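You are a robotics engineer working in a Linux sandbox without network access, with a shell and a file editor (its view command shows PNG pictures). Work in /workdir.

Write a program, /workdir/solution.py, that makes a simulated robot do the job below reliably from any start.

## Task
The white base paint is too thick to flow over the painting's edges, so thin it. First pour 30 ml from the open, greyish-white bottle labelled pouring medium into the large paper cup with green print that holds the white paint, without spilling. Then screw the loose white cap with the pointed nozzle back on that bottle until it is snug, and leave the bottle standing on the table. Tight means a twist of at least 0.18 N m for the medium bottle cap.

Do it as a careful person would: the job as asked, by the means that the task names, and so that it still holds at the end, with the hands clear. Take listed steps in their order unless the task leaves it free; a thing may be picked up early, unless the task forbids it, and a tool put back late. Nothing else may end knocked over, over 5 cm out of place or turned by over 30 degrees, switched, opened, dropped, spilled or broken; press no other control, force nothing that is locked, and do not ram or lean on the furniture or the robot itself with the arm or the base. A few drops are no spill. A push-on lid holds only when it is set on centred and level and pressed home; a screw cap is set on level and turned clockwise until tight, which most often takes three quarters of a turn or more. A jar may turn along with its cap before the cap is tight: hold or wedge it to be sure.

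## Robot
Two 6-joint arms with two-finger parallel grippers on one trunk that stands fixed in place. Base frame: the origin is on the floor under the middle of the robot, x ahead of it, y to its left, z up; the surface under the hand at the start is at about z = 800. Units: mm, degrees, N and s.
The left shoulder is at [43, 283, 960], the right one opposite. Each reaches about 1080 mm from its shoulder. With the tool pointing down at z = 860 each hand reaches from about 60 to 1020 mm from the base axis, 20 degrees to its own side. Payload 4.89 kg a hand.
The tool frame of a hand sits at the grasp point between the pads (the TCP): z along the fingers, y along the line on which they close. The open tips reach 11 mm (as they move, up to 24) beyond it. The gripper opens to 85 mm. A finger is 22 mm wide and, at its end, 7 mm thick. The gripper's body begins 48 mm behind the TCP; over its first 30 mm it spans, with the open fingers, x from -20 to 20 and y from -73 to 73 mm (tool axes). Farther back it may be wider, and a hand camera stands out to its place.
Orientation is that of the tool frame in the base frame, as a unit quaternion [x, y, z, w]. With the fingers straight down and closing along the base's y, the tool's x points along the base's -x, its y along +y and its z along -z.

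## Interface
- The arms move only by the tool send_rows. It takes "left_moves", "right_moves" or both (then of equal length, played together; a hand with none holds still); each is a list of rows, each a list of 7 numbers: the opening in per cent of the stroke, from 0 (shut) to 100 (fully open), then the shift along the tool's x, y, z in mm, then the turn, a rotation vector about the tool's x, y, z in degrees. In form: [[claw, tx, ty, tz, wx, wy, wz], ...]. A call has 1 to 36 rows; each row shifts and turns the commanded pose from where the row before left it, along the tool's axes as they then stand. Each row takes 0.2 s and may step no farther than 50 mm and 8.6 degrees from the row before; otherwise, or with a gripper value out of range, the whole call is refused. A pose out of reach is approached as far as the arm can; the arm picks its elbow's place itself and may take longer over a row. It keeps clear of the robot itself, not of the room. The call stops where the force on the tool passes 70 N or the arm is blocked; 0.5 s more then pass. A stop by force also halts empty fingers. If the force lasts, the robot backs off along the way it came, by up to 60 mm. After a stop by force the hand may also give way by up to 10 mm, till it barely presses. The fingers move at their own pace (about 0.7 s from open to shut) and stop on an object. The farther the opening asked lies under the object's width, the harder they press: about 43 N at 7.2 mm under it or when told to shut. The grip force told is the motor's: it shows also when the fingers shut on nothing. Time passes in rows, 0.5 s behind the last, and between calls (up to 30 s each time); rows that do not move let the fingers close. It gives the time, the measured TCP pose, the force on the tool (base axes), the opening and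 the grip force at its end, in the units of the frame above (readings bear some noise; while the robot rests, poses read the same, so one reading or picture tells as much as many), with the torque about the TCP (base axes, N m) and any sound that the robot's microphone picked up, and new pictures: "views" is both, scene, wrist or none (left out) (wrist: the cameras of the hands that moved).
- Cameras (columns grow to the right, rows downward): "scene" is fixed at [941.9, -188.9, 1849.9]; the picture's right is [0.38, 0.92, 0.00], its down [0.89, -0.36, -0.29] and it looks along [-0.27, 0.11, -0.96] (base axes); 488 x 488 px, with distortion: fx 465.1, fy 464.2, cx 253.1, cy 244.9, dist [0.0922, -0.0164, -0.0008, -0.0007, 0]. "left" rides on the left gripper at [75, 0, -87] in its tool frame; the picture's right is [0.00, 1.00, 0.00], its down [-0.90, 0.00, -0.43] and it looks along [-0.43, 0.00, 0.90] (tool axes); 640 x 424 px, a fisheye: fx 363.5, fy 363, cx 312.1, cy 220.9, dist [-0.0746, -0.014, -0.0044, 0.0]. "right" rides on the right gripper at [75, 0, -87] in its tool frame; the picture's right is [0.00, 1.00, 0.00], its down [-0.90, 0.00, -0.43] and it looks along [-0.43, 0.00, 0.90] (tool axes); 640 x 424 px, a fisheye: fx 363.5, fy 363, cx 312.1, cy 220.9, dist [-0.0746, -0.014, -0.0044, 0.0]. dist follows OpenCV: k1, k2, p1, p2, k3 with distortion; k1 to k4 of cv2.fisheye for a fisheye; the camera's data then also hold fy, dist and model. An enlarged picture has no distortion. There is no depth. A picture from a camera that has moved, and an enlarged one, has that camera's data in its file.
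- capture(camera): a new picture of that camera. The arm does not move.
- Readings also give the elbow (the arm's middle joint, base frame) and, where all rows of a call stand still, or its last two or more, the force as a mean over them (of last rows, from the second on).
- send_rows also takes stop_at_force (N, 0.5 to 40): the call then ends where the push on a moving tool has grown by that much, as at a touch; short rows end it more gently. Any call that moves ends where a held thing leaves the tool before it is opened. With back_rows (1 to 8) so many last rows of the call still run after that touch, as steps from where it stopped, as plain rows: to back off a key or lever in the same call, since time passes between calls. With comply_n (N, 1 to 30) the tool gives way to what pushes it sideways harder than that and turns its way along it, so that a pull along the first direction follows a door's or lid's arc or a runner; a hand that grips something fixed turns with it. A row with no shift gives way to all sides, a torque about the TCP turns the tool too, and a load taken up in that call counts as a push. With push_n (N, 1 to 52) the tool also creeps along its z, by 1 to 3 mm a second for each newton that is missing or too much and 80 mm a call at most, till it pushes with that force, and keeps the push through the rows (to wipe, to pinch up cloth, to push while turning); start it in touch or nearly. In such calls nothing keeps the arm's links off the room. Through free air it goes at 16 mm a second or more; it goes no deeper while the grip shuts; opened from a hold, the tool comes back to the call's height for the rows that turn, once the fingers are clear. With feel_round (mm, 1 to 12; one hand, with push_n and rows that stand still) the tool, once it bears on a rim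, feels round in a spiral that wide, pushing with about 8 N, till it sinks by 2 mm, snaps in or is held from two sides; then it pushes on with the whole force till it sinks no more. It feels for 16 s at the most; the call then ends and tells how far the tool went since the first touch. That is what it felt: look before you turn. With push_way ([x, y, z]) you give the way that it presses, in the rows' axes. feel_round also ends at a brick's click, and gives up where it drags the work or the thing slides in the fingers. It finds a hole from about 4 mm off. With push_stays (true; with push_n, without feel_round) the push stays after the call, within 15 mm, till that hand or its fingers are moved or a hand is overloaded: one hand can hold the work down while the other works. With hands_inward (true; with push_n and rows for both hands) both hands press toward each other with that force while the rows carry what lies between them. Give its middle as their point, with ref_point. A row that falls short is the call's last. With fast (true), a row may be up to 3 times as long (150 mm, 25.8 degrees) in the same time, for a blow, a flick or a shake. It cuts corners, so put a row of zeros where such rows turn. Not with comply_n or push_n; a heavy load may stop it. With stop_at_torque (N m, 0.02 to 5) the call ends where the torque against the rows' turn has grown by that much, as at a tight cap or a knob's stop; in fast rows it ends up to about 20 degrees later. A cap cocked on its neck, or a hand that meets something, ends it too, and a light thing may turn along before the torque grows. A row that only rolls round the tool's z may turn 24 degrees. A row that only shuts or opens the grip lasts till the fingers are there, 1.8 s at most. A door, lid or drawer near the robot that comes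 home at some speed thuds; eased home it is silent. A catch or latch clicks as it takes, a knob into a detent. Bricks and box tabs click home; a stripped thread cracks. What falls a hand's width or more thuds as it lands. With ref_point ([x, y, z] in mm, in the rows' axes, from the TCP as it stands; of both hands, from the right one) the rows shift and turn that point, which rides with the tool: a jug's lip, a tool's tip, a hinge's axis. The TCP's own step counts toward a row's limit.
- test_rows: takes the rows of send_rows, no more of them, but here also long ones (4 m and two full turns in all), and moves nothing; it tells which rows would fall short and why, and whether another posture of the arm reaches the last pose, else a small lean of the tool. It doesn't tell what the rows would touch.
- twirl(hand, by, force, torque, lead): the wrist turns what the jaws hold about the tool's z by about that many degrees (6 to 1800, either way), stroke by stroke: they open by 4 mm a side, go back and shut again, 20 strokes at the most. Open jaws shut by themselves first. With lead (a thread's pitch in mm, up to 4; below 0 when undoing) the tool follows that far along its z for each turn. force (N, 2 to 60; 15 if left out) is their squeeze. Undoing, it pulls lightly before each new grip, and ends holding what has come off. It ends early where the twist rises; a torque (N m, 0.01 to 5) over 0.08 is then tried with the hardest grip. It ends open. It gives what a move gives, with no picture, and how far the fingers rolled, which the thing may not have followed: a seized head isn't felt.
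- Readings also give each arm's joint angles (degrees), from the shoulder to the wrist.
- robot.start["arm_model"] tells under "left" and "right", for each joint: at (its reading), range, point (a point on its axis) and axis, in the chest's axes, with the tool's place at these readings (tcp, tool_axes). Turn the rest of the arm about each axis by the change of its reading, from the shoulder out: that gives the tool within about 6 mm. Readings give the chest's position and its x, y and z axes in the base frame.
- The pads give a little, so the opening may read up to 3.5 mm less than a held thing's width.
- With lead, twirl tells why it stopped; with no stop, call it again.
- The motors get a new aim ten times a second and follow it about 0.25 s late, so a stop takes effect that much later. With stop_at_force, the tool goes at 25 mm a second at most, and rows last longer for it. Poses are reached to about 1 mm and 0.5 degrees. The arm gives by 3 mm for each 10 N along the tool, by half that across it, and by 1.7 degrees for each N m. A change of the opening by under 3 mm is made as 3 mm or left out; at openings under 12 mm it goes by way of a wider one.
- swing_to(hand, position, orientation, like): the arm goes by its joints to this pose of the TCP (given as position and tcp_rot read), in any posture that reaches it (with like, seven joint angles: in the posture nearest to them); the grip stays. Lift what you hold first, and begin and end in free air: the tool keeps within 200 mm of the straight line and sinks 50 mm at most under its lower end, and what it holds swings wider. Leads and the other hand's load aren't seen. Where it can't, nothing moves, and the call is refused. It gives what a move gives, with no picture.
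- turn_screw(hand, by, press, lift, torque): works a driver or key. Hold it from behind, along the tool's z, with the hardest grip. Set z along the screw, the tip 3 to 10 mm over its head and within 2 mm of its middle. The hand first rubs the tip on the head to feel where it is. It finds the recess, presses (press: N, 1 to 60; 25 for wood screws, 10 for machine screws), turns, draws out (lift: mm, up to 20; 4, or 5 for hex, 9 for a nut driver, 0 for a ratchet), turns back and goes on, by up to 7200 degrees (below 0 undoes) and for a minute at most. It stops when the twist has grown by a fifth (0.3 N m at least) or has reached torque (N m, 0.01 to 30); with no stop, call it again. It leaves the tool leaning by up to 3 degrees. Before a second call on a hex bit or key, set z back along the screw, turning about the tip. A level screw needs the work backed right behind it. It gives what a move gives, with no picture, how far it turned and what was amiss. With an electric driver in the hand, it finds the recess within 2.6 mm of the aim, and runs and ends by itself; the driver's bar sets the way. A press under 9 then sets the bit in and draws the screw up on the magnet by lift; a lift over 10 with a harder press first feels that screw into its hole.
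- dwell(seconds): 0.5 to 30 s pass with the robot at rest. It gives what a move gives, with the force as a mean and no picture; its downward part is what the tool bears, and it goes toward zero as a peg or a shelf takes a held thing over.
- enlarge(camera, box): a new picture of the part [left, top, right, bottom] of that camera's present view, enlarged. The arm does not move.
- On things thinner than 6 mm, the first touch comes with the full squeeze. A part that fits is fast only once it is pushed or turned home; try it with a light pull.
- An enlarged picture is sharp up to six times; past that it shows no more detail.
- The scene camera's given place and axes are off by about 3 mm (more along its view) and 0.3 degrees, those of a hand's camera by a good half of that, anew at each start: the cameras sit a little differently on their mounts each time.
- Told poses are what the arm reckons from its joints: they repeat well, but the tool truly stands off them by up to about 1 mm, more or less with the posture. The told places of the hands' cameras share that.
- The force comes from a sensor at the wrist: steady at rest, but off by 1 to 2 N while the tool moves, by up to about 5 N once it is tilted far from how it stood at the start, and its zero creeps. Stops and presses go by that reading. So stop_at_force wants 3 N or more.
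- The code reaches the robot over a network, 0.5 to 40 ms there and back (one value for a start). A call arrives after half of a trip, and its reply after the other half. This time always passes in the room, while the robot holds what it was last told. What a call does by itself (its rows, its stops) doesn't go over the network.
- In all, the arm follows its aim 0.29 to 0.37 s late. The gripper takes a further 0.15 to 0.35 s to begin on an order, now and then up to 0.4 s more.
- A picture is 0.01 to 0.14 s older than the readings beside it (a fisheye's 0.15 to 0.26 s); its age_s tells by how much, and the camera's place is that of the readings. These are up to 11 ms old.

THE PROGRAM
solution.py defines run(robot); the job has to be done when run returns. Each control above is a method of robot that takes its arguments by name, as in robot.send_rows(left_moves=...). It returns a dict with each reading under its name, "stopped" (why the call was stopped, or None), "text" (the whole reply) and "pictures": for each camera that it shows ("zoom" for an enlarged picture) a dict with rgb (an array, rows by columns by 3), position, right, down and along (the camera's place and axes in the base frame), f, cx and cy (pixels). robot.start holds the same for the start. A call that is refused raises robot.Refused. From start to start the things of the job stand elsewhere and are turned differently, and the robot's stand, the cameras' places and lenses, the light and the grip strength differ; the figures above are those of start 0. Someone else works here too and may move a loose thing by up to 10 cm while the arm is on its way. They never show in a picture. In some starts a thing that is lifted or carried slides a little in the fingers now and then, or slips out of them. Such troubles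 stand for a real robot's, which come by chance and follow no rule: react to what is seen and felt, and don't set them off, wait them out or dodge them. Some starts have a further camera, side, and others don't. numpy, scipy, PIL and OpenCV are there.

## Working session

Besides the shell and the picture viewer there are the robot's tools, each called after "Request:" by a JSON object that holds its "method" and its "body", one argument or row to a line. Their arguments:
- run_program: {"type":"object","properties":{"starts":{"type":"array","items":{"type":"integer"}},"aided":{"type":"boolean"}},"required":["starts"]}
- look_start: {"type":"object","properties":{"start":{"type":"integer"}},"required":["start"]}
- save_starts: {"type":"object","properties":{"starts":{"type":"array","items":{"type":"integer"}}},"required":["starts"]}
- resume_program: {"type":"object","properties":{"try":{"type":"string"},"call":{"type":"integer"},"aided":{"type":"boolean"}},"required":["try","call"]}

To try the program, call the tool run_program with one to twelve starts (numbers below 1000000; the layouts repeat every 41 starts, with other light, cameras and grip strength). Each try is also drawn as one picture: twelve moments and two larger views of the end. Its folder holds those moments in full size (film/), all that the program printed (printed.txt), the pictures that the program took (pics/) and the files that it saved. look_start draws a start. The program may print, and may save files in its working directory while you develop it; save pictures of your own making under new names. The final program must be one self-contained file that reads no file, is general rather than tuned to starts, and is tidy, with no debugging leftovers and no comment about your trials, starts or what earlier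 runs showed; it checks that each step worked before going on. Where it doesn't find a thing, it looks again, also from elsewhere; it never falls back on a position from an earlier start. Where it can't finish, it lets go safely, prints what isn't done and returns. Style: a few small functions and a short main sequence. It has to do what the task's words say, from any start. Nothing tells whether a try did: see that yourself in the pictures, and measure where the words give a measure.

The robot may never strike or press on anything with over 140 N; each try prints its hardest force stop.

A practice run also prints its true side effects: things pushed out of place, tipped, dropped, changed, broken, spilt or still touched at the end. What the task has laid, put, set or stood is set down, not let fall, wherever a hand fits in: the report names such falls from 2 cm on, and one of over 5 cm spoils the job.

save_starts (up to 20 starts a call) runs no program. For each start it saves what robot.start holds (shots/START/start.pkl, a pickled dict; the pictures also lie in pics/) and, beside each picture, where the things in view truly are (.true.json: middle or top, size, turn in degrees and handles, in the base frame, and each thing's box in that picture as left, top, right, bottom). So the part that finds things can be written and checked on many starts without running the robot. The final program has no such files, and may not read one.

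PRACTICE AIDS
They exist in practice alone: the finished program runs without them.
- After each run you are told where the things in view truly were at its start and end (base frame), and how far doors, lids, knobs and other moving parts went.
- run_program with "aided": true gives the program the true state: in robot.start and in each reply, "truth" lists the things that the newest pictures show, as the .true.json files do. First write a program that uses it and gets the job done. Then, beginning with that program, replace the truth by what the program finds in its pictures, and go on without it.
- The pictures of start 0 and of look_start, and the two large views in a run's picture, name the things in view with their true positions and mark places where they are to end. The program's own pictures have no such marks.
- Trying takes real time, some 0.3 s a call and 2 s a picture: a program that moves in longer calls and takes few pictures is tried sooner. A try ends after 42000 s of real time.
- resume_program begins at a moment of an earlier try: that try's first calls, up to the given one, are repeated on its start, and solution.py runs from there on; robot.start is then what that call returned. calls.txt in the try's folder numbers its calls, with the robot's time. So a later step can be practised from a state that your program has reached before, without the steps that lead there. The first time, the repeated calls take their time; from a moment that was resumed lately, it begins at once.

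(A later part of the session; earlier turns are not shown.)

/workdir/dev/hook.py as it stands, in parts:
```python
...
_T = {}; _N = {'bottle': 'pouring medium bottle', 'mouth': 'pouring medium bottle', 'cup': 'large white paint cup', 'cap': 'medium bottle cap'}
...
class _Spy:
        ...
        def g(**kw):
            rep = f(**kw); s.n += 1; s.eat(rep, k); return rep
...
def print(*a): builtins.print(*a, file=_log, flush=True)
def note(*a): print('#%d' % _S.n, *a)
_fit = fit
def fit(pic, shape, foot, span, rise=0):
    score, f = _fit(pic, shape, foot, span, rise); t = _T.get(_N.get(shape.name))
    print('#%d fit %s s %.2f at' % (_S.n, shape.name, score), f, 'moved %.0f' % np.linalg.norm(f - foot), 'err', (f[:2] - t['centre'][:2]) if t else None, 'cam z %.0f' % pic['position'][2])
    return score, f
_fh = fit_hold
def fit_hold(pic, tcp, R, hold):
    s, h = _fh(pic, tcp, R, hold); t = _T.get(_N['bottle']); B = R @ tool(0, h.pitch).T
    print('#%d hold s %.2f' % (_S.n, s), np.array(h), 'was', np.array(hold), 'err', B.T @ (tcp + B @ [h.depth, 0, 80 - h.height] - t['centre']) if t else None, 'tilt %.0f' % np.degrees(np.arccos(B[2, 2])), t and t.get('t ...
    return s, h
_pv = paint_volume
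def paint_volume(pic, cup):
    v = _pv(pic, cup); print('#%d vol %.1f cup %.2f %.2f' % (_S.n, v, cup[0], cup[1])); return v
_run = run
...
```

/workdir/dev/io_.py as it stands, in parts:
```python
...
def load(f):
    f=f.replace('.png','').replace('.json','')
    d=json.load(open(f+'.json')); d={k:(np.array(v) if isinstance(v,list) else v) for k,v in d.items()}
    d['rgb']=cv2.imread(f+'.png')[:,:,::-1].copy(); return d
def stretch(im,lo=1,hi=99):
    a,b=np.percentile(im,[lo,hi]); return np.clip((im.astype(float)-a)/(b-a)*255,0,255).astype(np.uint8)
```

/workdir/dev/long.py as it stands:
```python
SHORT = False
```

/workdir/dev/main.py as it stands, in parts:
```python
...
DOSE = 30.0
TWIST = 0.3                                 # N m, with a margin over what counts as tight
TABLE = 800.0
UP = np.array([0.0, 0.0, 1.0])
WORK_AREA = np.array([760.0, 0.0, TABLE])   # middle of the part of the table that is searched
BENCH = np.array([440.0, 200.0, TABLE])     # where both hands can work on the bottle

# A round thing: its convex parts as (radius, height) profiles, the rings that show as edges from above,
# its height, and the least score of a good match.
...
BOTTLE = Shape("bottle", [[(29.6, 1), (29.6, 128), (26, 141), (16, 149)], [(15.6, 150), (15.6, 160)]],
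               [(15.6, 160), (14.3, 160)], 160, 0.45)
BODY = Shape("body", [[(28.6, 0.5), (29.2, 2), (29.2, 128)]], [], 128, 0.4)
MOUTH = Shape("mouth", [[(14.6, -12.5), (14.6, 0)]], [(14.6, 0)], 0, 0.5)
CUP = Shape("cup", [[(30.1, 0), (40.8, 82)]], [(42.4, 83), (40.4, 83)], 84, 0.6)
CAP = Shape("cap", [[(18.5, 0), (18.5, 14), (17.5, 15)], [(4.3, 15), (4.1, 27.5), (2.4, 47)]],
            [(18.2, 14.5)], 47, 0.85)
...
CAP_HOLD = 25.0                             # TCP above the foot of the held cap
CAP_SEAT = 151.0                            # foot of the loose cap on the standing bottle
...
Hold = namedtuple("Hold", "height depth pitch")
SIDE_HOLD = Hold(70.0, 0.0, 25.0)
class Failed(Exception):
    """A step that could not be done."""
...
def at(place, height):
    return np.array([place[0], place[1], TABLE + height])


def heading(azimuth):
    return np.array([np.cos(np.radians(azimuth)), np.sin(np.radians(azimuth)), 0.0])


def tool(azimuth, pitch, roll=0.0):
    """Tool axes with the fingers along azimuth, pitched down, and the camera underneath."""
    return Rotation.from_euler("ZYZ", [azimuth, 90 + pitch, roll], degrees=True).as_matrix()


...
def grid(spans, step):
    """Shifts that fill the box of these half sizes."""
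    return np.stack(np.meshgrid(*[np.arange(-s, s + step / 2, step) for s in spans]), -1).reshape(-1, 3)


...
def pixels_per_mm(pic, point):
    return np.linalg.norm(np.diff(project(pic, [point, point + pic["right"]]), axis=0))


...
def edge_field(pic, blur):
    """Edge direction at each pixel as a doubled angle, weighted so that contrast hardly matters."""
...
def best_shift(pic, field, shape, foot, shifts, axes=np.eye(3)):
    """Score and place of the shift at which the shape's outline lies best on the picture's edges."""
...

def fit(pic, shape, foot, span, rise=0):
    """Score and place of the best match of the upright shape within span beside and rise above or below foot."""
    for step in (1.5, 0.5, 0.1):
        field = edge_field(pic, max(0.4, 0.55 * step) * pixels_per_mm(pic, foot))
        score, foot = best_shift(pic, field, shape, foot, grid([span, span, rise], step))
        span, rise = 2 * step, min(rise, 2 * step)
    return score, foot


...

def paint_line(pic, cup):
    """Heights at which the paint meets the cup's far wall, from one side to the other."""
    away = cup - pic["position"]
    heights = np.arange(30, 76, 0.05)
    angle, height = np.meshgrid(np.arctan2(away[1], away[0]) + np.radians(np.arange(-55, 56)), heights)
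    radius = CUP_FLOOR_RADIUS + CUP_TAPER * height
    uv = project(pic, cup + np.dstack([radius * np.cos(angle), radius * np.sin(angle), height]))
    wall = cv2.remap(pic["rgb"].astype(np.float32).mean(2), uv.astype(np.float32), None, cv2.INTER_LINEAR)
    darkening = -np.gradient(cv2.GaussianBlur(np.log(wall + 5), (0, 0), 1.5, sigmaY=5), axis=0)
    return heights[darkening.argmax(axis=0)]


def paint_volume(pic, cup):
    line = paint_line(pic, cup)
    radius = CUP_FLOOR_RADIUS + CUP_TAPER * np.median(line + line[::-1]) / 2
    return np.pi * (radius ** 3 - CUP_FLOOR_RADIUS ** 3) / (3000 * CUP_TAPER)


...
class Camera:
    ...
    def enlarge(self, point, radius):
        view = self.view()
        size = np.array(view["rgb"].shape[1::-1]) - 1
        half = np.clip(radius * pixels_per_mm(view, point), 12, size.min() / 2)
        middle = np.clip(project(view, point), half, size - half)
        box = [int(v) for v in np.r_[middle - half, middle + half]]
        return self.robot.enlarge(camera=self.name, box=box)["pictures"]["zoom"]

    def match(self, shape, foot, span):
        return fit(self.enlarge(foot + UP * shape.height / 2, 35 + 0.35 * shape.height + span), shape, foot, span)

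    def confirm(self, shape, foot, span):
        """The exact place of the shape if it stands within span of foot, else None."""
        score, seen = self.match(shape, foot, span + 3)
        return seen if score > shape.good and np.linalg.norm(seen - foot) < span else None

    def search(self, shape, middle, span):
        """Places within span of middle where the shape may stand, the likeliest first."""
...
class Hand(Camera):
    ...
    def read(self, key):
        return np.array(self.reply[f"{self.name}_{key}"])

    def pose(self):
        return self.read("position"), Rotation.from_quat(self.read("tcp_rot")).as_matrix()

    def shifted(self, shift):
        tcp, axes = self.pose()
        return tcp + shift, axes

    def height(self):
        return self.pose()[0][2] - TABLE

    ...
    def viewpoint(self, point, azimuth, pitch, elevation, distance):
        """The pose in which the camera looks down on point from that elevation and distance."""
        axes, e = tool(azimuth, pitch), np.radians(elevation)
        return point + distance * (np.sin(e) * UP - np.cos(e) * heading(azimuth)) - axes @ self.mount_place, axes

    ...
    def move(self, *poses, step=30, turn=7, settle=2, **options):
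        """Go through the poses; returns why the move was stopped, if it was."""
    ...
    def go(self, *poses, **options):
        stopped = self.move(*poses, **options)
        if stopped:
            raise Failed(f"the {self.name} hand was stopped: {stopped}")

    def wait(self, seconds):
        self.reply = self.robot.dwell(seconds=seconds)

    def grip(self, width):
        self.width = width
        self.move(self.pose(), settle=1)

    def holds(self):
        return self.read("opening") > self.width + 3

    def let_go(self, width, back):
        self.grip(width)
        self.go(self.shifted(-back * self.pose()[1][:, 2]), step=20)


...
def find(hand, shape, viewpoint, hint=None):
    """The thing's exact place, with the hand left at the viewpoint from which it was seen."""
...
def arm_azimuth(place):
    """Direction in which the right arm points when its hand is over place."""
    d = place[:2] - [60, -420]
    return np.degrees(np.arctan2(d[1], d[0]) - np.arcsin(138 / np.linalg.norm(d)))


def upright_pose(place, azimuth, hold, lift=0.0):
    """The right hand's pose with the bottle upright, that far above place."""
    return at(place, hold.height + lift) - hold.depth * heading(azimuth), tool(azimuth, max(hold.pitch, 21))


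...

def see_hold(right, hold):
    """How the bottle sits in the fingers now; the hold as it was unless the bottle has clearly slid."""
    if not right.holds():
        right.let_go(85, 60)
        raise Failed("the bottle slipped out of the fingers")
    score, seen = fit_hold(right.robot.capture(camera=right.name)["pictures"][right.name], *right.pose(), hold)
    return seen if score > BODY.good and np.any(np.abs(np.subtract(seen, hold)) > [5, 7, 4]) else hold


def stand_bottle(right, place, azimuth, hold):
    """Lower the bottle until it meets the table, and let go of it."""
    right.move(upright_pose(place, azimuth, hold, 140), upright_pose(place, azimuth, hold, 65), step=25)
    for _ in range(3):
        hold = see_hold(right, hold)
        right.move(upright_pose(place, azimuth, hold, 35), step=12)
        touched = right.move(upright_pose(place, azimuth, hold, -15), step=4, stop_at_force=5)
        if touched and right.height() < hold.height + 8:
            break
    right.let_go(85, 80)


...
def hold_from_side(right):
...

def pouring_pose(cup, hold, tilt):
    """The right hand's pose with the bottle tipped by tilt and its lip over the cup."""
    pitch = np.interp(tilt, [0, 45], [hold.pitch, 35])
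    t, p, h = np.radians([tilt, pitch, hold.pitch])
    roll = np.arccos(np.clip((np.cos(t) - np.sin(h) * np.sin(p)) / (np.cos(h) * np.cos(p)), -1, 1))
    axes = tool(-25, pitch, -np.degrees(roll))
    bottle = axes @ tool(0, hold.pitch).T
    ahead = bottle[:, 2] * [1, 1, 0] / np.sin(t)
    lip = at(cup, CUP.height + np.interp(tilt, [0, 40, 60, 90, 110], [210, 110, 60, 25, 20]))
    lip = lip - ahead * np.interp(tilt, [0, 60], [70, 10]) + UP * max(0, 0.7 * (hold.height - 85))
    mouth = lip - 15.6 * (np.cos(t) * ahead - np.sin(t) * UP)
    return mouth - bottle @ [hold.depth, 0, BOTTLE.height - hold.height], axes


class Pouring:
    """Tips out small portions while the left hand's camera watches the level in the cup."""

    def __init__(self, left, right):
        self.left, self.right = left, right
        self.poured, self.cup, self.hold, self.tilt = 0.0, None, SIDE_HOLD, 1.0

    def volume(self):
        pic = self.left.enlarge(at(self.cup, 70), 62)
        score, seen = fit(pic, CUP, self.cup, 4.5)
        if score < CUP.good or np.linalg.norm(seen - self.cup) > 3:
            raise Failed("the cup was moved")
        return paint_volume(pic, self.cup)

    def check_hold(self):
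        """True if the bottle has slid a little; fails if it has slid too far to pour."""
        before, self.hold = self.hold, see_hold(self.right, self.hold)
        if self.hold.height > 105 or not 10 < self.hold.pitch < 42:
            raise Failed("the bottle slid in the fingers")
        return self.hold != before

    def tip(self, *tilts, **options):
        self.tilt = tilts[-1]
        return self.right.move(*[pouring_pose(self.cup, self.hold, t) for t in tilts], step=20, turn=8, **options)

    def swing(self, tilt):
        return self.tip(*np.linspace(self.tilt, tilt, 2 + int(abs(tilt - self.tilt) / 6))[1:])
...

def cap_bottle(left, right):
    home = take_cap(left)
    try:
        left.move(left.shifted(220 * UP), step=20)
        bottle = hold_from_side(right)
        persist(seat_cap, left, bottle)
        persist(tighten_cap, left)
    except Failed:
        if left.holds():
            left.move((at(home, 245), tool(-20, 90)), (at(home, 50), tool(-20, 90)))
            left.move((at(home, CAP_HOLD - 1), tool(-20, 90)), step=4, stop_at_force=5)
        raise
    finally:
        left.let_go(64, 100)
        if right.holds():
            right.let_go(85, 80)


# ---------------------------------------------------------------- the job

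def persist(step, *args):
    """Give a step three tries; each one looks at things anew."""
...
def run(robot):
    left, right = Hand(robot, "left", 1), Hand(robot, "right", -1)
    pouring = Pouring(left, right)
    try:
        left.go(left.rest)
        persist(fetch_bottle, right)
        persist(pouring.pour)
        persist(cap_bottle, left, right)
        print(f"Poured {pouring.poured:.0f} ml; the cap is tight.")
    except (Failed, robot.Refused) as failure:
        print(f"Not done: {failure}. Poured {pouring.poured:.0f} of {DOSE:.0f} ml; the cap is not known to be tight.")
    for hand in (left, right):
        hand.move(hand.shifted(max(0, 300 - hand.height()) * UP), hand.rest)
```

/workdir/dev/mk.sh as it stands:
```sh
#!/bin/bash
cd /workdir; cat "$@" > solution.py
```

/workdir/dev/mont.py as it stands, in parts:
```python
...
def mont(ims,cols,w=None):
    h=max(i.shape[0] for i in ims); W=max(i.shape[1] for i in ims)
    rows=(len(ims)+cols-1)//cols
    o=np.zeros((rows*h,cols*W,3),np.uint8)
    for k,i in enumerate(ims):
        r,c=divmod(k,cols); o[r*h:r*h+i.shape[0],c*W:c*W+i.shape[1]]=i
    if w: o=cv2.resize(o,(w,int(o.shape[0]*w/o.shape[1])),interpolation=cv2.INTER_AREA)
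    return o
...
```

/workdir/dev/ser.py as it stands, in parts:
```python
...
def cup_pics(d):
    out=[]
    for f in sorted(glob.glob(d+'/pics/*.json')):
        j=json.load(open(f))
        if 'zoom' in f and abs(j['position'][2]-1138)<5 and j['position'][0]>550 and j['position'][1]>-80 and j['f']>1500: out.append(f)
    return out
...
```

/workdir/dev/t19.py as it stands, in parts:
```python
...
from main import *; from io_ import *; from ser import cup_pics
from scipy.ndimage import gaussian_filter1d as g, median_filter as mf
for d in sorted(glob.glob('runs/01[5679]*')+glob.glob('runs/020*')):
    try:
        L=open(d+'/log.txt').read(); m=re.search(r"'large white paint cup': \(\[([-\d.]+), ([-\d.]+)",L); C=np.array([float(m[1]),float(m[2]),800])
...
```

```bash
cd /workdir/dev; cp main.py main_v3.py; python3 - <<'E'
s=open('main.py').read()
def rep(a,b,cnt=1):
    global s
    assert s.count(a)>=1,a
    s=s.replace(a,b)
def between(a,b,new):
    global s
    i=s.index(a); j=s.index(b,i); s=s[:i]+new+s[j:]
rep('''BENCH = np.array([440.0, 200.0, TABLE])     # where both hands can work on the bottle
''','''BENCH = np.array([440.0, 200.0, TABLE])     # where both hands can work on the bottle
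LAY_BY = np.array([600.0, -120.0, TABLE])   # over which the held bottle is out of the left arm's way
''')
between('def fit(pic','def paint_line','''def fit(pic, shape, foot, span):
    """Score and place of the best match of the upright shape within span of foot."""
    for step in (1.5, 0.5, 0.1):
        field = edge_field(pic, max(0.4, 0.55 * step) * pixels_per_mm(pic, foot))
        score, foot = best_shift(pic, field, shape, foot, grid([span, span, 0], step))
        span = 2 * step
    return score, foot


def fit_hold(pic, pose, hold, depth, height, pitch, step):
    """Score and hold that match the picture of the held bottle best, within these spans around the given hold."""
    (tcp, tool_axes), field, found = pose, edge_field(pic, 1 + 0.7 * step), []
    for angle in hold.pitch + np.arange(-pitch, pitch + step / 2, step):
        axes = tool_axes @ tool(0, angle).T
        foot = tcp + axes @ [hold.depth, 0, -hold.height]
        score, foot = best_shift(pic, field, BODY, foot, grid([depth, 5, height], step), axes)
        ahead, _, rise = axes.T @ (foot - tcp)
        found.append((score, Hold(-rise, ahead, angle)))
    return max(found)


''')
between('def see_hold','def stand_bottle','''def see_hold(right, hold):
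    """How the bottle sits in the fingers now; the hold as it was unless another one matches clearly better."""
    if not right.holds():
        right.let_go(85, 60)
        raise Failed("the bottle slipped out of the fingers")
    view = right.robot.capture(camera=right.name)["pictures"][right.name], right.pose()
    unchanged, _ = fit_hold(*view, hold, 0, 0, 0, 1)
    _, rough = fit_hold(*view, hold._replace(height=hold.height + 18), 10, 26, 18, 2)
    score, seen = max(fit_hold(*view, guess, 4, 4, 4, 1) for guess in (hold, rough))
    note("hold", unchanged, score, seen, hold, right.pose())
    return seen if score > max(unchanged + 0.15, BODY.good) else hold


''')
between('def pouring_pose','# ---------------------------------------------------------------- the job','''def pouring_pose(cup, hold, tilt):
    """The right hand's pose with the bottle tipped by tilt and its lip over the cup."""
    pitch = np.interp(tilt, [0, 45], [hold.pitch, 26])
    t, p, h = np.radians([tilt, pitch, hold.pitch])
    roll = np.arccos(np.clip((np.cos(t) - np.sin(h) * np.sin(p)) / (np.cos(h) * np.cos(p)), -1, 1))
    axes = tool(-25, pitch, -np.degrees(roll))
    bottle = axes @ tool(0, hold.pitch).T
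    ahead = bottle[:, 2] * [1, 1, 0] / np.sin(t)
    lip = at(cup, CUP.height + np.interp(tilt, [0, 45, 65, 90], [220, 110, 60, 28]))
    lip = lip - ahead * np.interp(tilt, [0, 60], [70, 10]) + UP * max(0, 0.7 * (hold.height - 75))
    mouth = lip - 15.6 * (np.cos(t) * ahead - np.sin(t) * UP)
    return mouth - bottle @ [hold.depth, 0, BOTTLE.height - hold.height], axes


class Pouring:
    """Tips out small portions while the left hand's camera watches the level in the cup."""

    def __init__(self, left, right):
        self.left, self.right = left, right
        self.poured, self.peak, self.running = 0.0, 67.0, False
        self.cup, self.hold, self.tilt = None, SIDE_HOLD, 1.0

    def volume(self):
        pic = self.left.enlarge(at(self.cup, 70), 62)
        score, seen = fit(pic, CUP, self.cup, 4.5)
        if score < CUP.good or np.linalg.norm(seen - self.cup) > 4:
            raise Failed("the cup was moved")
        return paint_volume(pic, self.cup)

    def follow_hold(self):
        """Allow for a slide in the fingers, which may have tipped the bottle farther."""
        before, self.hold = self.hold, see_hold(self.right, self.hold)
        if self.hold.height > 95 or not 12 < self.hold.pitch < 40:
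            raise Failed("the bottle slid in the fingers")
        if self.hold != before:
            self.peak -= 2

    def tip(self, *tilts, **options):
        self.tilt = tilts[-1]
        return self.right.move(*[pouring_pose(self.cup, self.hold, t) for t in tilts], step=20, turn=8, **options)

    def swing(self, tilt):
        return self.tip(*np.linspace(self.tilt, tilt, 2 + int(abs(tilt - self.tilt) / 6))[1:])

    def meter(self):
        """Nod the bottle a little farther each time. The medium gushes once it runs, so each nod is brief."""
        base = self.volume() - self.poured
        for _ in range(60):
            self.follow_hold()
            stopped = self.tip(*self.peak - np.array([7, 5, 3, 1.7, 0.8, 0.3, 0, 0, 0, 5, 10]), settle=0)
            self.right.wait(3)
            portion = self.volume() - base - self.poured
            self.poured += portion
            note("%.1f:%.1f" % (self.peak, self.poured))
            if self.poured > DOSE - 1 or SHORT:
                return
            if stopped or self.peak > 115:
                raise Failed(f"the bottle cannot be tipped farther: {stopped or 'it ran dry'}")
            self.running |= abs(self.poured) > 1.2
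            wanted = np.clip((DOSE - self.poured) / 3, 1.5, 6)
            self.peak += np.clip((wanted - portion) / 4 + portion / 10, -1.5, 1.2) if self.running else 2.5
        raise Failed("the medium does not run")

    def pour(self):
        left, right = self.left, self.right
        bench = hold_from_side(right)
        self.hold, self.tilt, self.peak = SIDE_HOLD, 1.0, self.peak - 2
        right.move(right.shifted(140 * UP), step=12)
        try:
            right.go(upright_pose(LAY_BY, 0, self.hold, 140), step=25)
            self.cup = find(left, CUP, lambda foot: left.viewpoint(at(foot, 70), -60, 65, 52, 340), self.cup)
            for tilt in (2, 25, 55):
                self.follow_hold()
                self.volume()
                if self.swing(tilt):
                    raise Failed("the bottle could not be brought over the cup")
            self.meter()
        finally:
            if self.tilt > 1:
                self.swing(1.0)
            right.move(upright_pose(LAY_BY, 0, self.hold, 140), step=25)
            note("final %.1f" % self.volume())
            left.move(left.shifted([-100, 100, 60]), left.rest)
            stand_bottle(right, bench, arm_azimuth(bench), see_hold(right, self.hold))


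# ---------------------------------------------------------------- the cap

def take_cap(left):
    """Two looks a quarter turn apart cancel the camera's offset, so the cap ends up on the tool's axis."""
    left.grip(64)
    first = find(left, CAP, lambda foot: (at(foot, 220), tool(-110, 90)))
    axes = tool(-20, 90)
    left.go((at(first, 220), axes), (at(first, 130), axes))
    second = left.confirm(CAP, first, 10)
    if second is None:
        raise Failed("the cap was moved")
    foot = (first + second + np.cross(UP, second - first)) / 2
    left.go((at(foot, 65), axes))
    if not left.move((at(foot, CAP_HOLD), axes), step=5, stop_at_force=6):
        left.grip(28)
    if not 34 < left.read("opening") < 40:
        left.let_go(64, 100)
        raise Failed("the cap is not in the fingers")
    return foot


def seat_cap(left, bottle):
    """Lower the held cap over the neck, feeling for it if the cap lands on the rim."""
    azimuth, seated = arm_azimuth(bottle) - 90, CAP_SEAT + CAP_HOLD + 5
    axes = tool(azimuth, 90)
    left.go(left.shifted((245 - left.height()) * UP), (at(bottle, 245) + 15 * heading(azimuth), axes), step=25)
    mouth = left.confirm(MOUTH, at(bottle, BOTTLE.height), 12)
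    tcp = left.pose()[0]
    score, cap = fit(left.enlarge(tcp - 8 * UP, 40), CAP, tcp - CAP_HOLD * UP, 6)
    if mouth is None or score < 0.5 or not left.holds():
        raise Failed("the cap or the bottle's mouth is not in sight")
    target = mouth + tcp - cap
    left.go((target + 10 * UP, axes), step=12)
    left.move((target - 18 * UP, axes), step=2, stop_at_force=6)
    note("touch %.1f" % (left.height() - CAP_HOLD))
    if left.height() > seated:
        left.move(left.pose(), push_n=8, feel_round=6)
    note("seat %.1f" % (left.height() - CAP_HOLD))
    if left.height() > seated:
        raise Failed("the cap did not go over the neck")


def put_cap_on(left, bottle):
    home = take_cap(left)
    try:
        persist(seat_cap, left, bottle)
    except Failed:
        if left.holds():
            left.move(left.shifted(60 * UP), (at(home, 245), tool(-20, 90)), (at(home, 60), tool(-20, 90)))
            left.move((at(home, CAP_HOLD - 1), tool(-20, 90)), step=4, stop_at_force=5)
        left.let_go(64, 100)
        raise


def tighten_cap(left):
    """A cap that binds within half a turn is cocked, not tight."""
    left.grip(46)
    left.go((at(left.pose()[0], CAP_SEAT + CAP_HOLD), left.pose()[1]))
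    rolled = 0
    for _ in range(3):
        left.reply = left.robot.twirl(hand=left.name, by=720, force=20, torque=TWIST, lead=3.5)
        note([k for k in left.reply if k[:4] not in ('left','righ')], left.reply["text"].split("\\n")[-3:], left.height() - CAP_HOLD)
        if "rose to the torque" in str(left.reply["stopped"]):
            return
    raise Failed("the cap did not get tight")


def cap_bottle(left, right):
    bottle = persist(hold_from_side, right)
    try:
        persist(put_cap_on, left, bottle)
        tighten_cap(left)
        left.let_go(64, 100)
    finally:
        right.let_go(85, 80)


''')
rep('persist(cap_bottle, left, right)','cap_bottle(left, right)')
open('main.py','w').write(s)
h=open('hook.py').read()
i=h.index('_fit = fit'); j=h.index('_pv = paint_volume')
h=h[:i]+'''_fit = fit
def fit(pic, shape, foot, span):
    score, f = _fit(pic, shape, foot, span); t = _T.get(_N.get(shape.name))
    print('#%d fit %s s %.2f at' % (_S.n, shape.name, score), f, 'moved %.0f' % np.linalg.norm(f - foot), 'err', (f[:2] - t['centre'][:2]) if t else None, 'cam z %.0f' % pic['position'][2])
    return score, f
def note(*a):
    if a[0] == 'hold':
        _, u, s, h, hold, (tcp, R) = a; t = _T.get(_N['bottle']); B = R @ tool(0, h.pitch).T
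        print('#%d hold s %.2f' % (_S.n, s), np.array(h), 'was', np.array(hold), 'err', B.T @ (tcp + B @ [h.depth, 0, 80 - h.height] - t['centre']) if t else None, 'tilt %.0f' % np.degrees(np.arccos(B[2, 2])), t and t.get('tilt'), 'u %.2f' % u, 'CHANGE' if s > u + .15 else '')
    else: print('#%d' % _S.n, *a)
'''+h[j:]
h=h.replace('''v = _pv(pic, cup); print('#%d vol %.1f cup %.2f %.2f' % (_S.n, v, cup[0], cup[1])); return v''','''from scipy.ndimage import gaussian_filter1d as g, median_filter as mf
    line = paint_line(pic, cup); r = 100 * np.median(abs(line - g(mf(line, 9), 3)))
    v = _pv(pic, cup); print('#%d vol %.1f cup %.2f %.2f rough %.1f' % (_S.n, v, cup[0], cup[1], r)); return v''')
open('hook.py','w').write(h)
E
cat > sum.py <<'E'
import sys,re,glob,numpy as np
full='-v' in sys.argv
for pat in [a for a in sys.argv[1:] if a[0]!='-']:
  for d in sorted(glob.glob(f'/workdir/runs/{pat}*'),key=lambda d:(d.split('_start')[0],int(d.split('start')[-1]))):
    try: L=open(d+'/log.txt').read().split('\n')
    except OSError: print(d,'no log'); continue
    pulses=[]; r=0; ch=''; vols=[]
    for l in L:
        m=re.match(r'#\d+ vol (\S+) .* rough (\S+)',l)
        if m: r=float(m[2]); vols.append(float(m[1]))
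        if 'CHANGE' in l and pulses: ch='*'
        if re.match(r'#\d+ [\d.]+:-?[\d.]+$',l): pulses.append(ch+l.split()[1]+('r%.0f'%r if r>1.5 else '')); ch=''
    k=next((i for i,p in enumerate(pulses) if abs(float(p.split(':')[1].split('r')[0]))>1 or 'r' in p),0)
    H=[re.match(r'#(\d+) hold s (\S+) \[(.*?)\] was \[(.*?)\] err (\[.*?\]|None)',l) for l in L]; H=[m for m in H if m]
    e=np.array([np.array(m[5][1:-1].split(),float) for m in H if m[5]!='None'])
    caps=[re.sub(r"#\d+ |\['t'.*?\] |fingers |'|stopped: the twist at the wrist rose to the torque asked for|0000+\d*|9999+\d*|strokes|rolled|[:,\[\]]",'',l) for l in L if re.match(r"#\d+ (touch|seat|\[)",l)]
    print('==',d[14:],'n%d'%len(pulses),' '.join(pulses[max(0,k-1):]),'| net %.1f'%(vols[-1]-vols[0]) if vols else '',re.sub(' +',' ',' '.join(caps)),'| hold s %.2f'%min(float(m[2]) for m in H) if H else '','err',abs(e).max(0).round().astype(int) if len(e) else '','ch',sum('CHANGE' in l for l in L))
    last=None
    for l in L:
        l=l.replace('pouring medium bottle','B').replace('large white paint cup','C').replace('medium bottle cap','K')
        if 'INHAND' in l:
            if full: print('  ',l[:100])
        elif re.search(r'MOVED|STOPPED|Trying|Not done|sound|heard|out of reach',l) and 'twist at the wrist rose' not in l and not re.search(r'MOVED K .* 97[45].\] -> .* 97[12].\]',l): print('  ',l[:200])
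E
cd ..; dev/mk.sh dev/main.py dev/long.py dev/hook.py; python3 -m py_compile solution.py
```

```text
(no output)
```

Request:
{"method": "run_program", "body": {
  "starts": [10,16,17,18],
  "aided": true
}}

```text
start 10: the program ran to its end; ended at 338 s after 206 calls; force stops 0; side effects: none; picture: runs/021_start10/film.png
truly, at the start (base frame, mm): pouring medium bottle middle [1003.0, -33.0, 880.0], turned 23.0 degrees; large white paint cup middle [869.0, -101.0, 842.0], turned -90.0 degrees; pressure knob middle [769.0, -352.0, 968.0], turned to 120.0 degrees (shut 0.0, open 240.0); air hose middle [541.0, -266.0, 804.0]; airbrush middle [560.0, 209.0, 806.0], turned 82.0 degrees; compressor switch middle [783.0, -485.0, 893.0], turned to 14.0 degrees (shut 14.0, open -14.0); turquoise paint bottle cap middle [400.0, -580.0, 944.0], turned -68.0 degrees; crumpled paper towel middle [643.0, -121.0, 808.0]; air compressor middle [821.0, -430.0, 897.0], turned -90.0 degrees
truly, at the end (base frame, mm): pouring medium bottle middle [438.0, 200.0, 880.0], turned 73.0 degrees; large white paint cup middle [869.0, -101.0, 842.0], turned -90.0 degrees; turquoise paint bottle cap middle [400.0, -580.0, 944.0], turned -68.0 degrees; medium bottle cap middle [438.0, 200.0, 972.0], turned -18.0 degrees; yellow paint bottle cap middle [290.0, -580.0, 944.0], turned -89.0 degrees; air hose middle [541.0, -266.0, 804.0]; small empty cup middle [250.0, -310.0, 827.0], turned -90.0 degrees; kitchen scale middle [325.0, -440.0, 809.0], turned -90.0 degrees; pressure knob middle [769.0, -352.0, 968.0], turned to 120.0 degrees (shut 0.0, open 240.0); turquoise paint bottle middle [400.0, -580.0, 874.0], turned -68.0 degrees; navy paint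 cup middle [632.0, 563.0, 827.0], turned -90.0 degrees; salmon paint cup middle [597.0, 650.0, 827.0], turned -90.0 degrees; yellow paint bottle middle [290.0, -580.0, 874.0], turned -89.0 degrees; kitchen scale tare button middle [239.0, -495.0, 819.0], slid to -0.0 (shut 0.0, open 2.0)
truly, parts that move: pressure knob turns from 0 (shut) to 240 (open) degrees: 120 at the start, 120 to 120 on the way, 120 at the end; compressor switch turns from 14 (shut) to -14 (open) degrees: 14 at the start, 14 to 14 on the way, 14 at the end; kitchen scale tare button slides from 0 (shut) to 2 (open) mm: -0 at the start, -0 to -0 on the way, -0 at the end; first leg lock turns from 0 (shut) to 70 (open) degrees: -0 at the start, -0 to -0 on the way, -0 at the end; first tripod leg slides from 0 (shut) to 180 (open) mm: -0 at the start, -0 to -0 on the way, -0 at the end; airbrush trigger slides from 0 (shut) to 4 (open) mm: -0 at the start, -0 to -0 on the way, -0 at the end; bleed valve slides from 0 (shut) to 4 (open) mm: -0 at the start, -0 to -0 on the way, -0 at the end

start 16: the program ran to its end; ended at 334 s after 202 calls; force stops 0; side effects: none; picture: runs/021_start16/film.png
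truly, at the start (base frame, mm): pouring medium bottle middle [1008.0, -132.0, 880.0], turned 54.0 degrees; large white paint cup middle [843.0, -93.0, 842.0], turned 72.0 degrees; pressure knob middle [769.0, -402.0, 968.0], turned to 120.0 degrees (shut 0.0, open 240.0); airbrush middle [560.0, 159.0, 806.0], turned 82.0 degrees; air hose middle [541.0, -316.0, 804.0]; crumpled paper towel middle [643.0, -171.0, 808.0]
truly, at the end (base frame, mm): pouring medium bottle middle [442.0, 194.0, 880.0], turned 121.0 degrees; large white paint cup middle [843.0, -93.0, 842.0], turned 72.0 degrees; medium bottle cap middle [442.0, 194.0, 972.0], turned -19.0 degrees; turquoise paint bottle cap middle [400.0, -630.0, 944.0], turned -68.0 degrees; air hose middle [541.0, -316.0, 804.0]; small empty cup middle [250.0, -360.0, 827.0], turned -90.0 degrees; pressure knob middle [769.0, -402.0, 968.0], turned to 120.0 degrees (shut 0.0, open 240.0); salmon paint cup middle [597.0, 600.0, 827.0], turned -90.0 degrees; navy paint cup middle [632.0, 513.0, 827.0], turned -90.0 degrees; yellow paint bottle cap middle [290.0, -630.0, 944.0], turned -89.0 degrees; kitchen scale middle [325.0, -490.0, 809.0], turned -90.0 degrees; turquoise paint bottle middle [400.0, -630.0, 874.0], turned -68.0 degrees
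truly, parts that move: pressure knob turns from 0 (shut) to 240 (open) degrees: 120 at the start, 120 to 120 on the way, 120 at the end; first leg lock turns from 0 (shut) to 70 (open) degrees: -0 at the start, -0 to -0 on the way, -0 at the end; first tripod leg slides from 0 (shut) to 180 (open) mm: -0 at the start, -0 to -0 on the way, -0 at the end; airbrush trigger slides from 0 (shut) to 4 (open) mm: -0 at the start, -0 to -0 on the way, -0 at the end; bleed valve slides from 0 (shut) to 4 (open) mm: -0 at the start, -0 to -0 on the way, -0 at the end; compressor switch turns from 14 (shut) to -14 (open) degrees: 14 at the start, 14 to 14 on the way, 14 at the end

start 17: the program ran to its end; ended at 371 s after 226 calls; force stops 0; side effects: none; picture: runs/021_start17/film.png
truly, at the start (base frame, mm): pouring medium bottle middle [970.0, -57.0, 880.0], turned 58.0 degrees; large white paint cup middle [865.0, -39.0, 842.0], turned -90.0 degrees; air hose middle [541.0, -266.0, 804.0]; pressure knob middle [769.0, -352.0, 968.0], turned to 120.0 degrees (shut 0.0, open 240.0); turquoise paint bottle cap middle [400.0, -580.0, 944.0], turned -68.0 degrees; crumpled paper towel middle [643.0, -121.0, 808.0]; small empty cup middle [250.0, -310.0, 827.0], turned -90.0 degrees; kitchen scale middle [325.0, -440.0, 809.0], turned -90.0 degrees; yellow paint bottle cap middle [290.0, -580.0, 944.0], turned -89.0 degrees; turquoise paint bottle middle [400.0, -580.0, 874.0], turned -68.0 degrees; compressor switch middle [783.0, -485.0, 893.0], turned to 14.0 degrees (shut 14.0, open -14.0); painting spatula middle [674.0, -25.0, 807.0], turned -9.0 degrees; airbrush middle [560.0, 209.0, 806.0], turned 82.0 degrees; stir stick middle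 [746.0, -105.0, 801.0], turned 2.0 degrees
truly, at the end (base frame, mm): pouring medium bottle middle [442.0, 201.0, 880.0], turned 121.0 degrees; large white paint cup middle [865.0, -39.0, 842.0], turned -90.0 degrees; turquoise paint bottle cap middle [400.0, -580.0, 944.0], turned -68.0 degrees; medium bottle cap middle [442.0, 201.0, 972.0], turned -17.0 degrees; yellow paint bottle cap middle [290.0, -580.0, 944.0], turned -89.0 degrees; air hose middle [541.0, -266.0, 804.0]; small empty cup middle [250.0, -310.0, 827.0], turned -90.0 degrees; pressure knob middle [769.0, -352.0, 968.0], turned to 120.0 degrees (shut 0.0, open 240.0); kitchen scale middle [325.0, -440.0, 809.0], turned -90.0 degrees; turquoise paint bottle middle [400.0, -580.0, 874.0], turned -68.0 degrees; navy paint cup middle [632.0, 563.0, 827.0], turned -90.0 degrees; salmon paint cup middle [597.0, 650.0, 827.0], turned -90.0 degrees; yellow paint bottle middle [290.0, -580.0, 874.0], turned -89.0 degrees; kitchen scale tare button middle [239.0, -495.0, 819.0], slid to -0.0 (shut 0.0, open 2.0)
truly, parts that move: pressure knob turns from 0 (shut) to 240 (open) degrees: 120 at the start, 120 to 120 on the way, 120 at the end; compressor switch turns from 14 (shut) to -14 (open) degrees: 14 at the start, 14 to 14 on the way, 14 at the end; kitchen scale tare button slides from 0 (shut) to 2 (open) mm: -0 at the start, -0 to -0 on the way, -0 at the end; first leg lock turns from 0 (shut) to 70 (open) degrees: -0 at the start, -0 to -0 on the way, -0 at the end; first tripod leg slides from 0 (shut) to 180 (open) mm: -0 at the start, -0 to -0 on the way, -0 at the end; airbrush trigger slides from 0 (shut) to 4 (open) mm: -0 at the start, -0 to -0 on the way, -0 at the end; bleed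 valve slides from 0 (shut) to 4 (open) mm: -0 at the start, -0 to -0 on the way, -0 at the end

start 18: the program ran to its end; ended at 329 s after 201 calls; force stops 0; side effects: none; picture: runs/021_start18/film.png
truly, at the start (base frame, mm): pouring medium bottle middle [1004.0, -99.0, 880.0], turned -112.0 degrees; large white paint cup middle [894.0, -136.0, 842.0], turned -127.0 degrees; pressure knob middle [769.0, -402.0, 968.0], turned to 120.0 degrees (shut 0.0, open 240.0); air hose middle [541.0, -316.0, 804.0]; crumpled paper towel middle [643.0, -171.0, 808.0]; airbrush middle [560.0, 159.0, 806.0], turned 82.0 degrees; painting spatula middle [674.0, -75.0, 807.0], turned -9.0 degrees; stir stick middle [746.0, -155.0, 801.0], turned 2.0 degrees
truly, at the end (base frame, mm): pouring medium bottle middle [439.0, 197.0, 880.0], turned -56.0 degrees; large white paint cup middle [894.0, -136.0, 842.0], turned -127.0 degrees; medium bottle cap middle [439.0, 197.0, 972.0], turned -26.0 degrees; turquoise paint bottle cap middle [400.0, -630.0, 944.0], turned -68.0 degrees; air hose middle [541.0, -316.0, 804.0]; small empty cup middle [250.0, -360.0, 827.0], turned -90.0 degrees; pressure knob middle [769.0, -402.0, 968.0], turned to 120.0 degrees (shut 0.0, open 240.0); salmon paint cup middle [597.0, 600.0, 827.0], turned -90.0 degrees; yellow paint bottle cap middle [290.0, -630.0, 944.0], turned -89.0 degrees; navy paint cup middle [632.0, 513.0, 827.0], turned -90.0 degrees; kitchen scale middle [325.0, -490.0, 809.0], turned -90.0 degrees; turquoise paint bottle middle [400.0, -630.0, 874.0], turned -68.0 degrees
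truly, parts that move: pressure knob turns from 0 (shut) to 240 (open) degrees: 120 at the start, 120 to 120 on the way, 120 at the end; first leg lock turns from 0 (shut) to 70 (open) degrees: -0 at the start, -0 to -0 on the way, -0 at the end; first tripod leg slides from 0 (shut) to 180 (open) mm: -0 at the start, -0 to -0 on the way, -0 at the end; airbrush trigger slides from 0 (shut) to 4 (open) mm: -0 at the start, -0 to -0 on the way, -0 at the end; bleed valve slides from 0 (shut) to 4 (open) mm: -0 at the start, -0 to -0 on the way, -0 at the end; compressor switch turns from 14 (shut) to -14 (open) degrees: 14 at the start, 14 to 14 on the way, 14 at the end
```

```bash
cd /workdir; python3 dev/sum.py 021; grep -h "\['t'" runs/021_start10/log.txt | cut -c1-400; grep -h INHAND runs/021_start1[0678]/log.txt | cut -c1-70
```

```text
== 021_start10 n20 85.5:0.2 88.0:2.4r2 89.2:7.0r2 90.0:14.2 *88.2:15.0 89.3:17.1 90.1:20.5 90.4:23.8 90.4:27.5 90.2:29.0 90.4:31.3 | net 31.3 touch 160.4 seat 151.8 stopped text t chest position chest axes truth pictures 250.0 4 148.1 | hold s 0.72 err [5 1 3] ch 5
== 021_start16 n19 83.5:0.2 86.0:0.5r2 88.5:0.9r2 91.0:7.4 91.5:15.6 91.5:20.7 91.5:23.8 91.6:25.7 91.7:28.4 91.6:30.3 | net 29.9 touch 159.9 seat 151.5 stopped text t chest position chest axes truth pictures 242.0 4 148.5 | hold s 0.73 err [5 0 3] ch 5
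== 021_start17 n25 *81.5:-0.0 84.0:-3.3r4 85.2:-3.2r4 86.4:-3.1r4 87.6:5.8r2 *85.8:7.9 *85.0:7.9 86.2:8.0 87.4:9.9 88.6:13.7 89.4:20.5 89.1:23.5 89.2:25.7 89.3:27.3 89.4:28.8 89.6:31.9 | net 31.7 touch 159.1 seat 150.4 stopped text t chest position chest axes truth pictures 250.0 4 148.1 | hold s 0.73 err [4 1 2] ch 7
== 021_start18 n19 86.5:0.1 89.0:-3.2r4 90.2:-3.1r4 91.4:6.2r3 91.5:11.4r4 92.2:11.3r4 93.4:11.5r4 *92.6:34.4r2 | net 34.6 touch 151.7 seat 151.7 stopped text t chest position chest axes truth pictures 243.0 4 148.1 | hold s 0.69 err [4 2 3] ch 6
#24 t20 INHAND bottle [ 4.8 -0.3 10.5] tilt 0 open 58.0
#39 t48 INHAND bottle [-8.4 -0.2 -4.2] tilt 0 open 58.0
#84 t104 INHAND bottle [-6.4  0.2 -4. ] tilt 61 open 57.6
#155 t235 INHAND bottle [-2.7 -0.  -4.1] tilt 1 open 56.4
#167 t253 INHAND bottle [-8.5 -0.4 -4.1] tilt 0 open 56.4
#191 t273 INHAND cap [ 0.4 -0.1  1.7] tilt 0 open 36.9
#24 t20 INHAND bottle [ 6.   0.3 11.4] tilt 0 open 57.5
#39 t49 INHAND bottle [-9.1 -0.7 -3.6] tilt 0 open 57.2
#163 t247 INHAND bottle [-8.9  0.4 -2.7] tilt 0 open 57.2
#187 t268 INHAND cap [-0.  0.  1.] tilt 0 open 36.7
#24 t20 INHAND bottle [ 3.2 -0.4 13. ] tilt 0 open 57.5
#39 t48 INHAND bottle [-9.5 -0.7 -3.6] tilt 0 open 57.5
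#187 t287 INHAND bottle [-8.8 -0.2 -2.6] tilt 0 open 57.5
#211 t308 INHAND cap [1.3 0.4 0.5] tilt 1 open 36.7
#24 t20 INHAND bottle [ 8.1  0.4 12.1] tilt 0 open 57.9
#39 t49 INHAND bottle [-8.6  0.3 -4.7] tilt 0 open 57.6
#163 t250 INHAND bottle [-8.5  0.1 -4.8] tilt 0 open 57.6
#187 t271 INHAND cap [-0.  -0.1  0.9] tilt 0 open 36.9
```

```bash
cd /workdir; cat > dev/cupv.py <<'E'
import sys,glob; sys.path.insert(0,'/workdir/dev')
from main import *; from io_ import *; from mont import mont; from ser import cup_pics
d=sys.argv[1]; fs=cup_pics(d); a,b=int(sys.argv[2]),int(sys.argv[3]); ims=[]
for f in fs[a:b or None]:
    pic=load(f); im=stretch(pic['rgb'],1,99.7)[:,:,::-1]; n=im.shape[0]; im=cv2.resize(im[int(n*.25):int(n*.85),int(n*.15):int(n*.87)],(384,320),interpolation=cv2.INTER_AREA); cv2.putText(im,f[-13:-10],(4,14),0,.5,(0,255,255)); ims.append(im)
cv2.imwrite('/workdir/v/b.png',mont(ims,4))
E
python3 dev/cupv.py runs/021_start18 -12 0; grep -E ' vol | [0-9.]+:' runs/021_start18/log.txt | tail -22 | cut -c1-60 | tr '\n' ';'
```

```text
#105 81.0:0.1;#109 vol 144.9 cup 897.70 -139.10 rough 1.3;#109 83.5:0.1;#113 vol 144.8 cup 897.70 -139.10 rough 1.3;#113 84.0:0.0;#117 vol 144.9 cup 897.70 -139.10 rough 1.4;#117 86.5:0.1;#121 vol 141.6 cup 897.70 -139.10 rough 3.5;#121 89.0:-3.2;#125 vol 141.7 cup 897.70 -139.10 rough 3.8;#125 90.2:-3.1;#129 vol 151.0 cup 897.70 -139.10 rough 2.9;#129 91.4:6.2;#133 vol 156.3 cup 897.70 -139.10 rough 3.8;#133 91.5:11.4;#137 vol 156.2 cup 897.70 -139.10 rough 3.5;#137 92.2:11.3;#141 vol 156.4 cup 897.70 -139.10 rough 4.3;#141 93.4:11.5;#145 vol 179.2 cup 897.70 -139.10 rough 2.2;#145 92.6:34.4;#148 vol 179.1 cup 897.70 -139.10 rough 1.7;
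```

View /workdir/v/b.png

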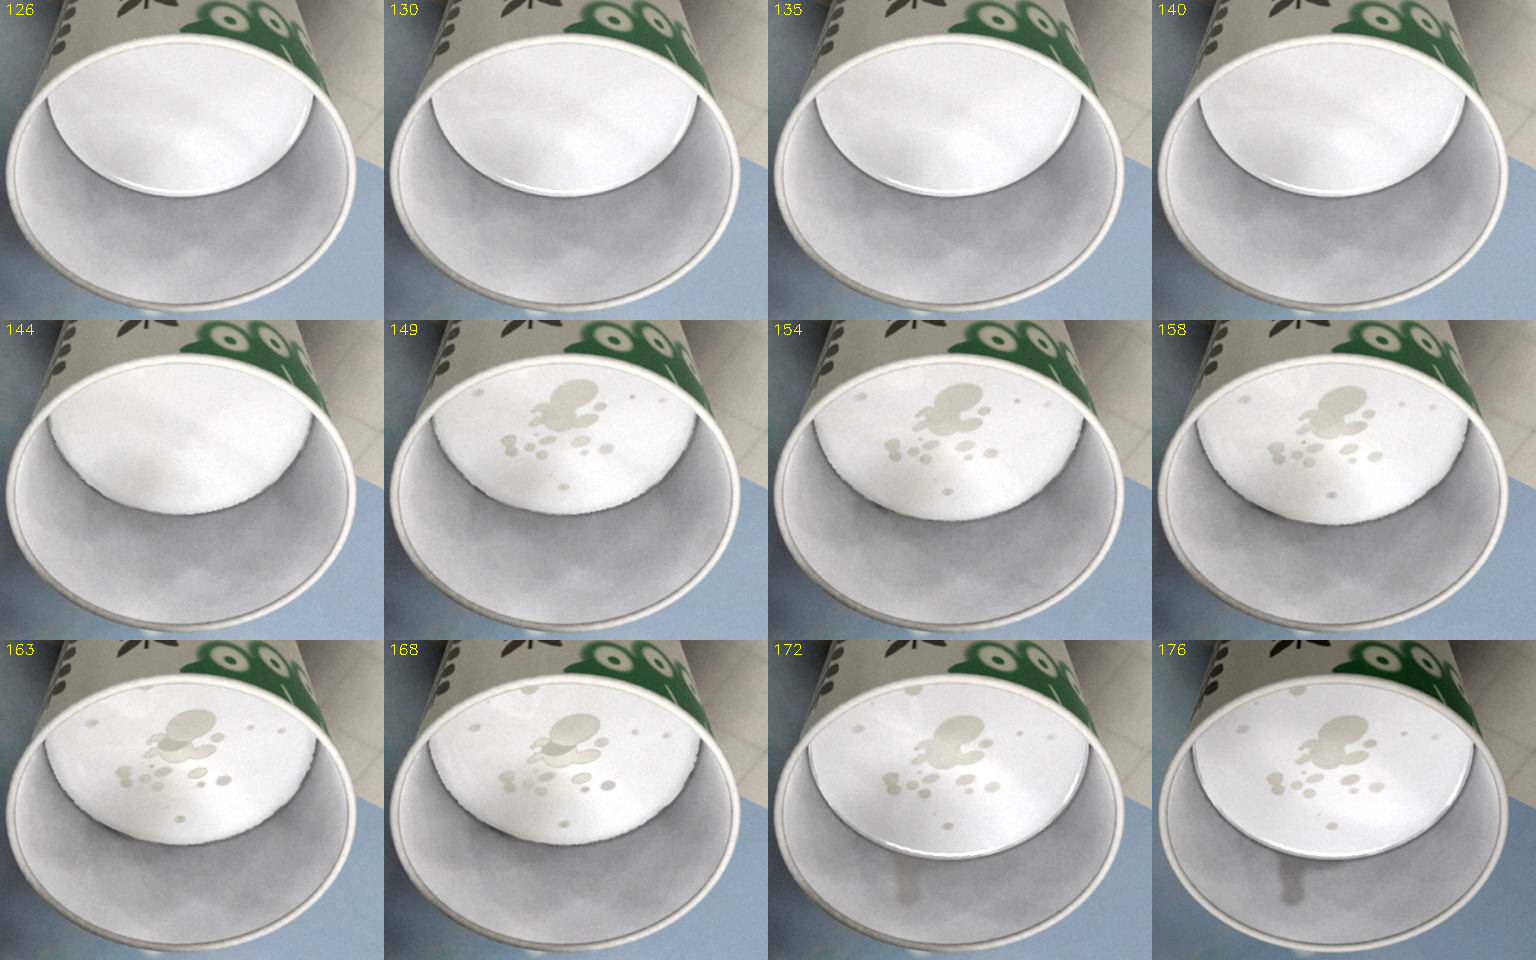

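```bash
cd /workdir; sed -n '136,143p' runs/021_start18/calls.txt; cat > dev/x1.py <<'E'

def run(robot):
    from scipy.ndimage import gaussian_filter1d as g, median_filter as mf
    C = np.array([897.7, -139.1, 800])
    cam = Camera.__new__(Camera); cam.robot = robot; cam.name = 'left'
    cam.lens = robot.capture(camera='left')['pictures']['left']
    def look(tag):
        pic = cam.enlarge(at(C, 70), 62); line = paint_line(pic, C)
        print(tag, 'v %.1f rough %.1f' % (paint_volume(pic, C) - 144.8, 100 * np.median(abs(line - g(mf(line, 9), 3)))), end=' | ')
    look('now')
    for s in (1, 2, 3, 5, 10, 30, 30):
        robot.dwell(seconds=s); look('+%d' % s)
    for k in range(6):
        robot.dwell(seconds=0.5); look('q')
    robot.capture(camera='scene'); look('scene')
E
grep -v '^\s*note(' dev/main.py | sed 's/ or SHORT//' > dev/clean_main.py; cat dev/clean_main.py dev/x1.py > solution.py
```

```text
136 198.7 s dwell
137 198.7 s enlarge
138 198.9 s capture
139 202.3 s send_rows
140 205.8 s dwell
141 205.8 s enlarge
142 206.0 s capture
143 209.3 s send_rows
```

Request:
{"method": "resume_program", "body": {
  "try": "021_start18",
  "call": 141
}}

```text
start 18: the program ran to its end; ended at 298 s after 30 calls; force stops 0; side effects: medium tipped; medium is still touched; picture: runs/022_start18/film.png
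truly, at the start (base frame, mm): pouring medium bottle middle [1004.0, -99.0, 880.0], turned -112.0 degrees; large white paint cup middle [894.0, -136.0, 842.0], turned -127.0 degrees; pressure knob middle [769.0, -402.0, 968.0], turned to 120.0 degrees (shut 0.0, open 240.0); air hose middle [541.0, -316.0, 804.0]; crumpled paper towel middle [643.0, -171.0, 808.0]; airbrush middle [560.0, 159.0, 806.0], turned 82.0 degrees; painting spatula middle [674.0, -75.0, 807.0], turned -9.0 degrees; stir stick middle [746.0, -155.0, 801.0], turned 2.0 degrees
truly, at the end (base frame, mm): pouring medium bottle middle [897.0, -231.0, 926.0], turned -17.0 degrees; large white paint cup middle [894.0, -136.0, 842.0], turned -127.0 degrees; pressure knob middle [769.0, -402.0, 968.0], turned to 120.0 degrees (shut 0.0, open 240.0); stir stick middle [746.0, -155.0, 801.0], turned 2.0 degrees; shallow drip dish middle [1030.0, -360.0, 806.0], turned -90.0 degrees; air compressor middle [821.0, -480.0, 897.0], turned -90.0 degrees; first leg lock middle [927.0, 104.0, 877.0], turned to -0.0 degrees (shut 0.0, open 70.0); offset spatula middle [934.0, 32.0, 807.0], turned 17.0 degrees; first tripod leg middle [952.0, 129.0, 901.0], slid to -0.0 (shut 0.0, open 180.0); crumpled paper towel middle [643.0, -171.0, 808.0]; compressor switch middle [783.0, -535.0, 893.0], turned to 14.0 degrees (shut 14.0, open -14.0); medium bottle cap middle [700.0, 20.0, 823.0], turned -90.0 degrees; painting spatula middle [674.0, -75.0, 807.0], turned -9.0 degrees; plastic paint spreader middle [1072.0, 35.0, 805.0], turned 10.0 degrees; air compressor cord middle [1039.0, -547.0, 816.0]; white paint bottle cap middle [1250.0, -120.0, 944.0], turned -66.0 degrees
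truly, parts that move: pressure knob turns from 0 (shut) to 240 (open) degrees: 120 at the start, 120 to 120 on the way, 120 at the end; first leg lock turns from 0 (shut) to 70 (open) degrees: -0 at the start, -0 to -0 on the way, -0 at the end; first tripod leg slides from 0 (shut) to 180 (open) mm: -0 at the start, -0 to -0 on the way, -0 at the end; compressor switch turns from 14 (shut) to -14 (open) degrees: 14 at the start, 14 to 14 on the way, 14 at the end
now v 11.2 rough 4.3 | +1 v 11.1 rough 4.1 | +2 v 11.5 rough 3.8 | +3 v 11.5 rough 4.2 | +5 v 11.5 rough 3.9 | +10 v 11.6 rough 3.8 | +30 v 11.5 rough 4.0 | +30 v 11.6 rough 4.0 | q v 11.5 rough 3.9 | q v 11.5 rough 4.1 | q v 11.6 rough 3.4 | q v 11.6 rough 4.2 | q v 11.5 rough 3.7 | q v 11.5 rough 4.5 | scene v 11.6 rough 3.6 |
```

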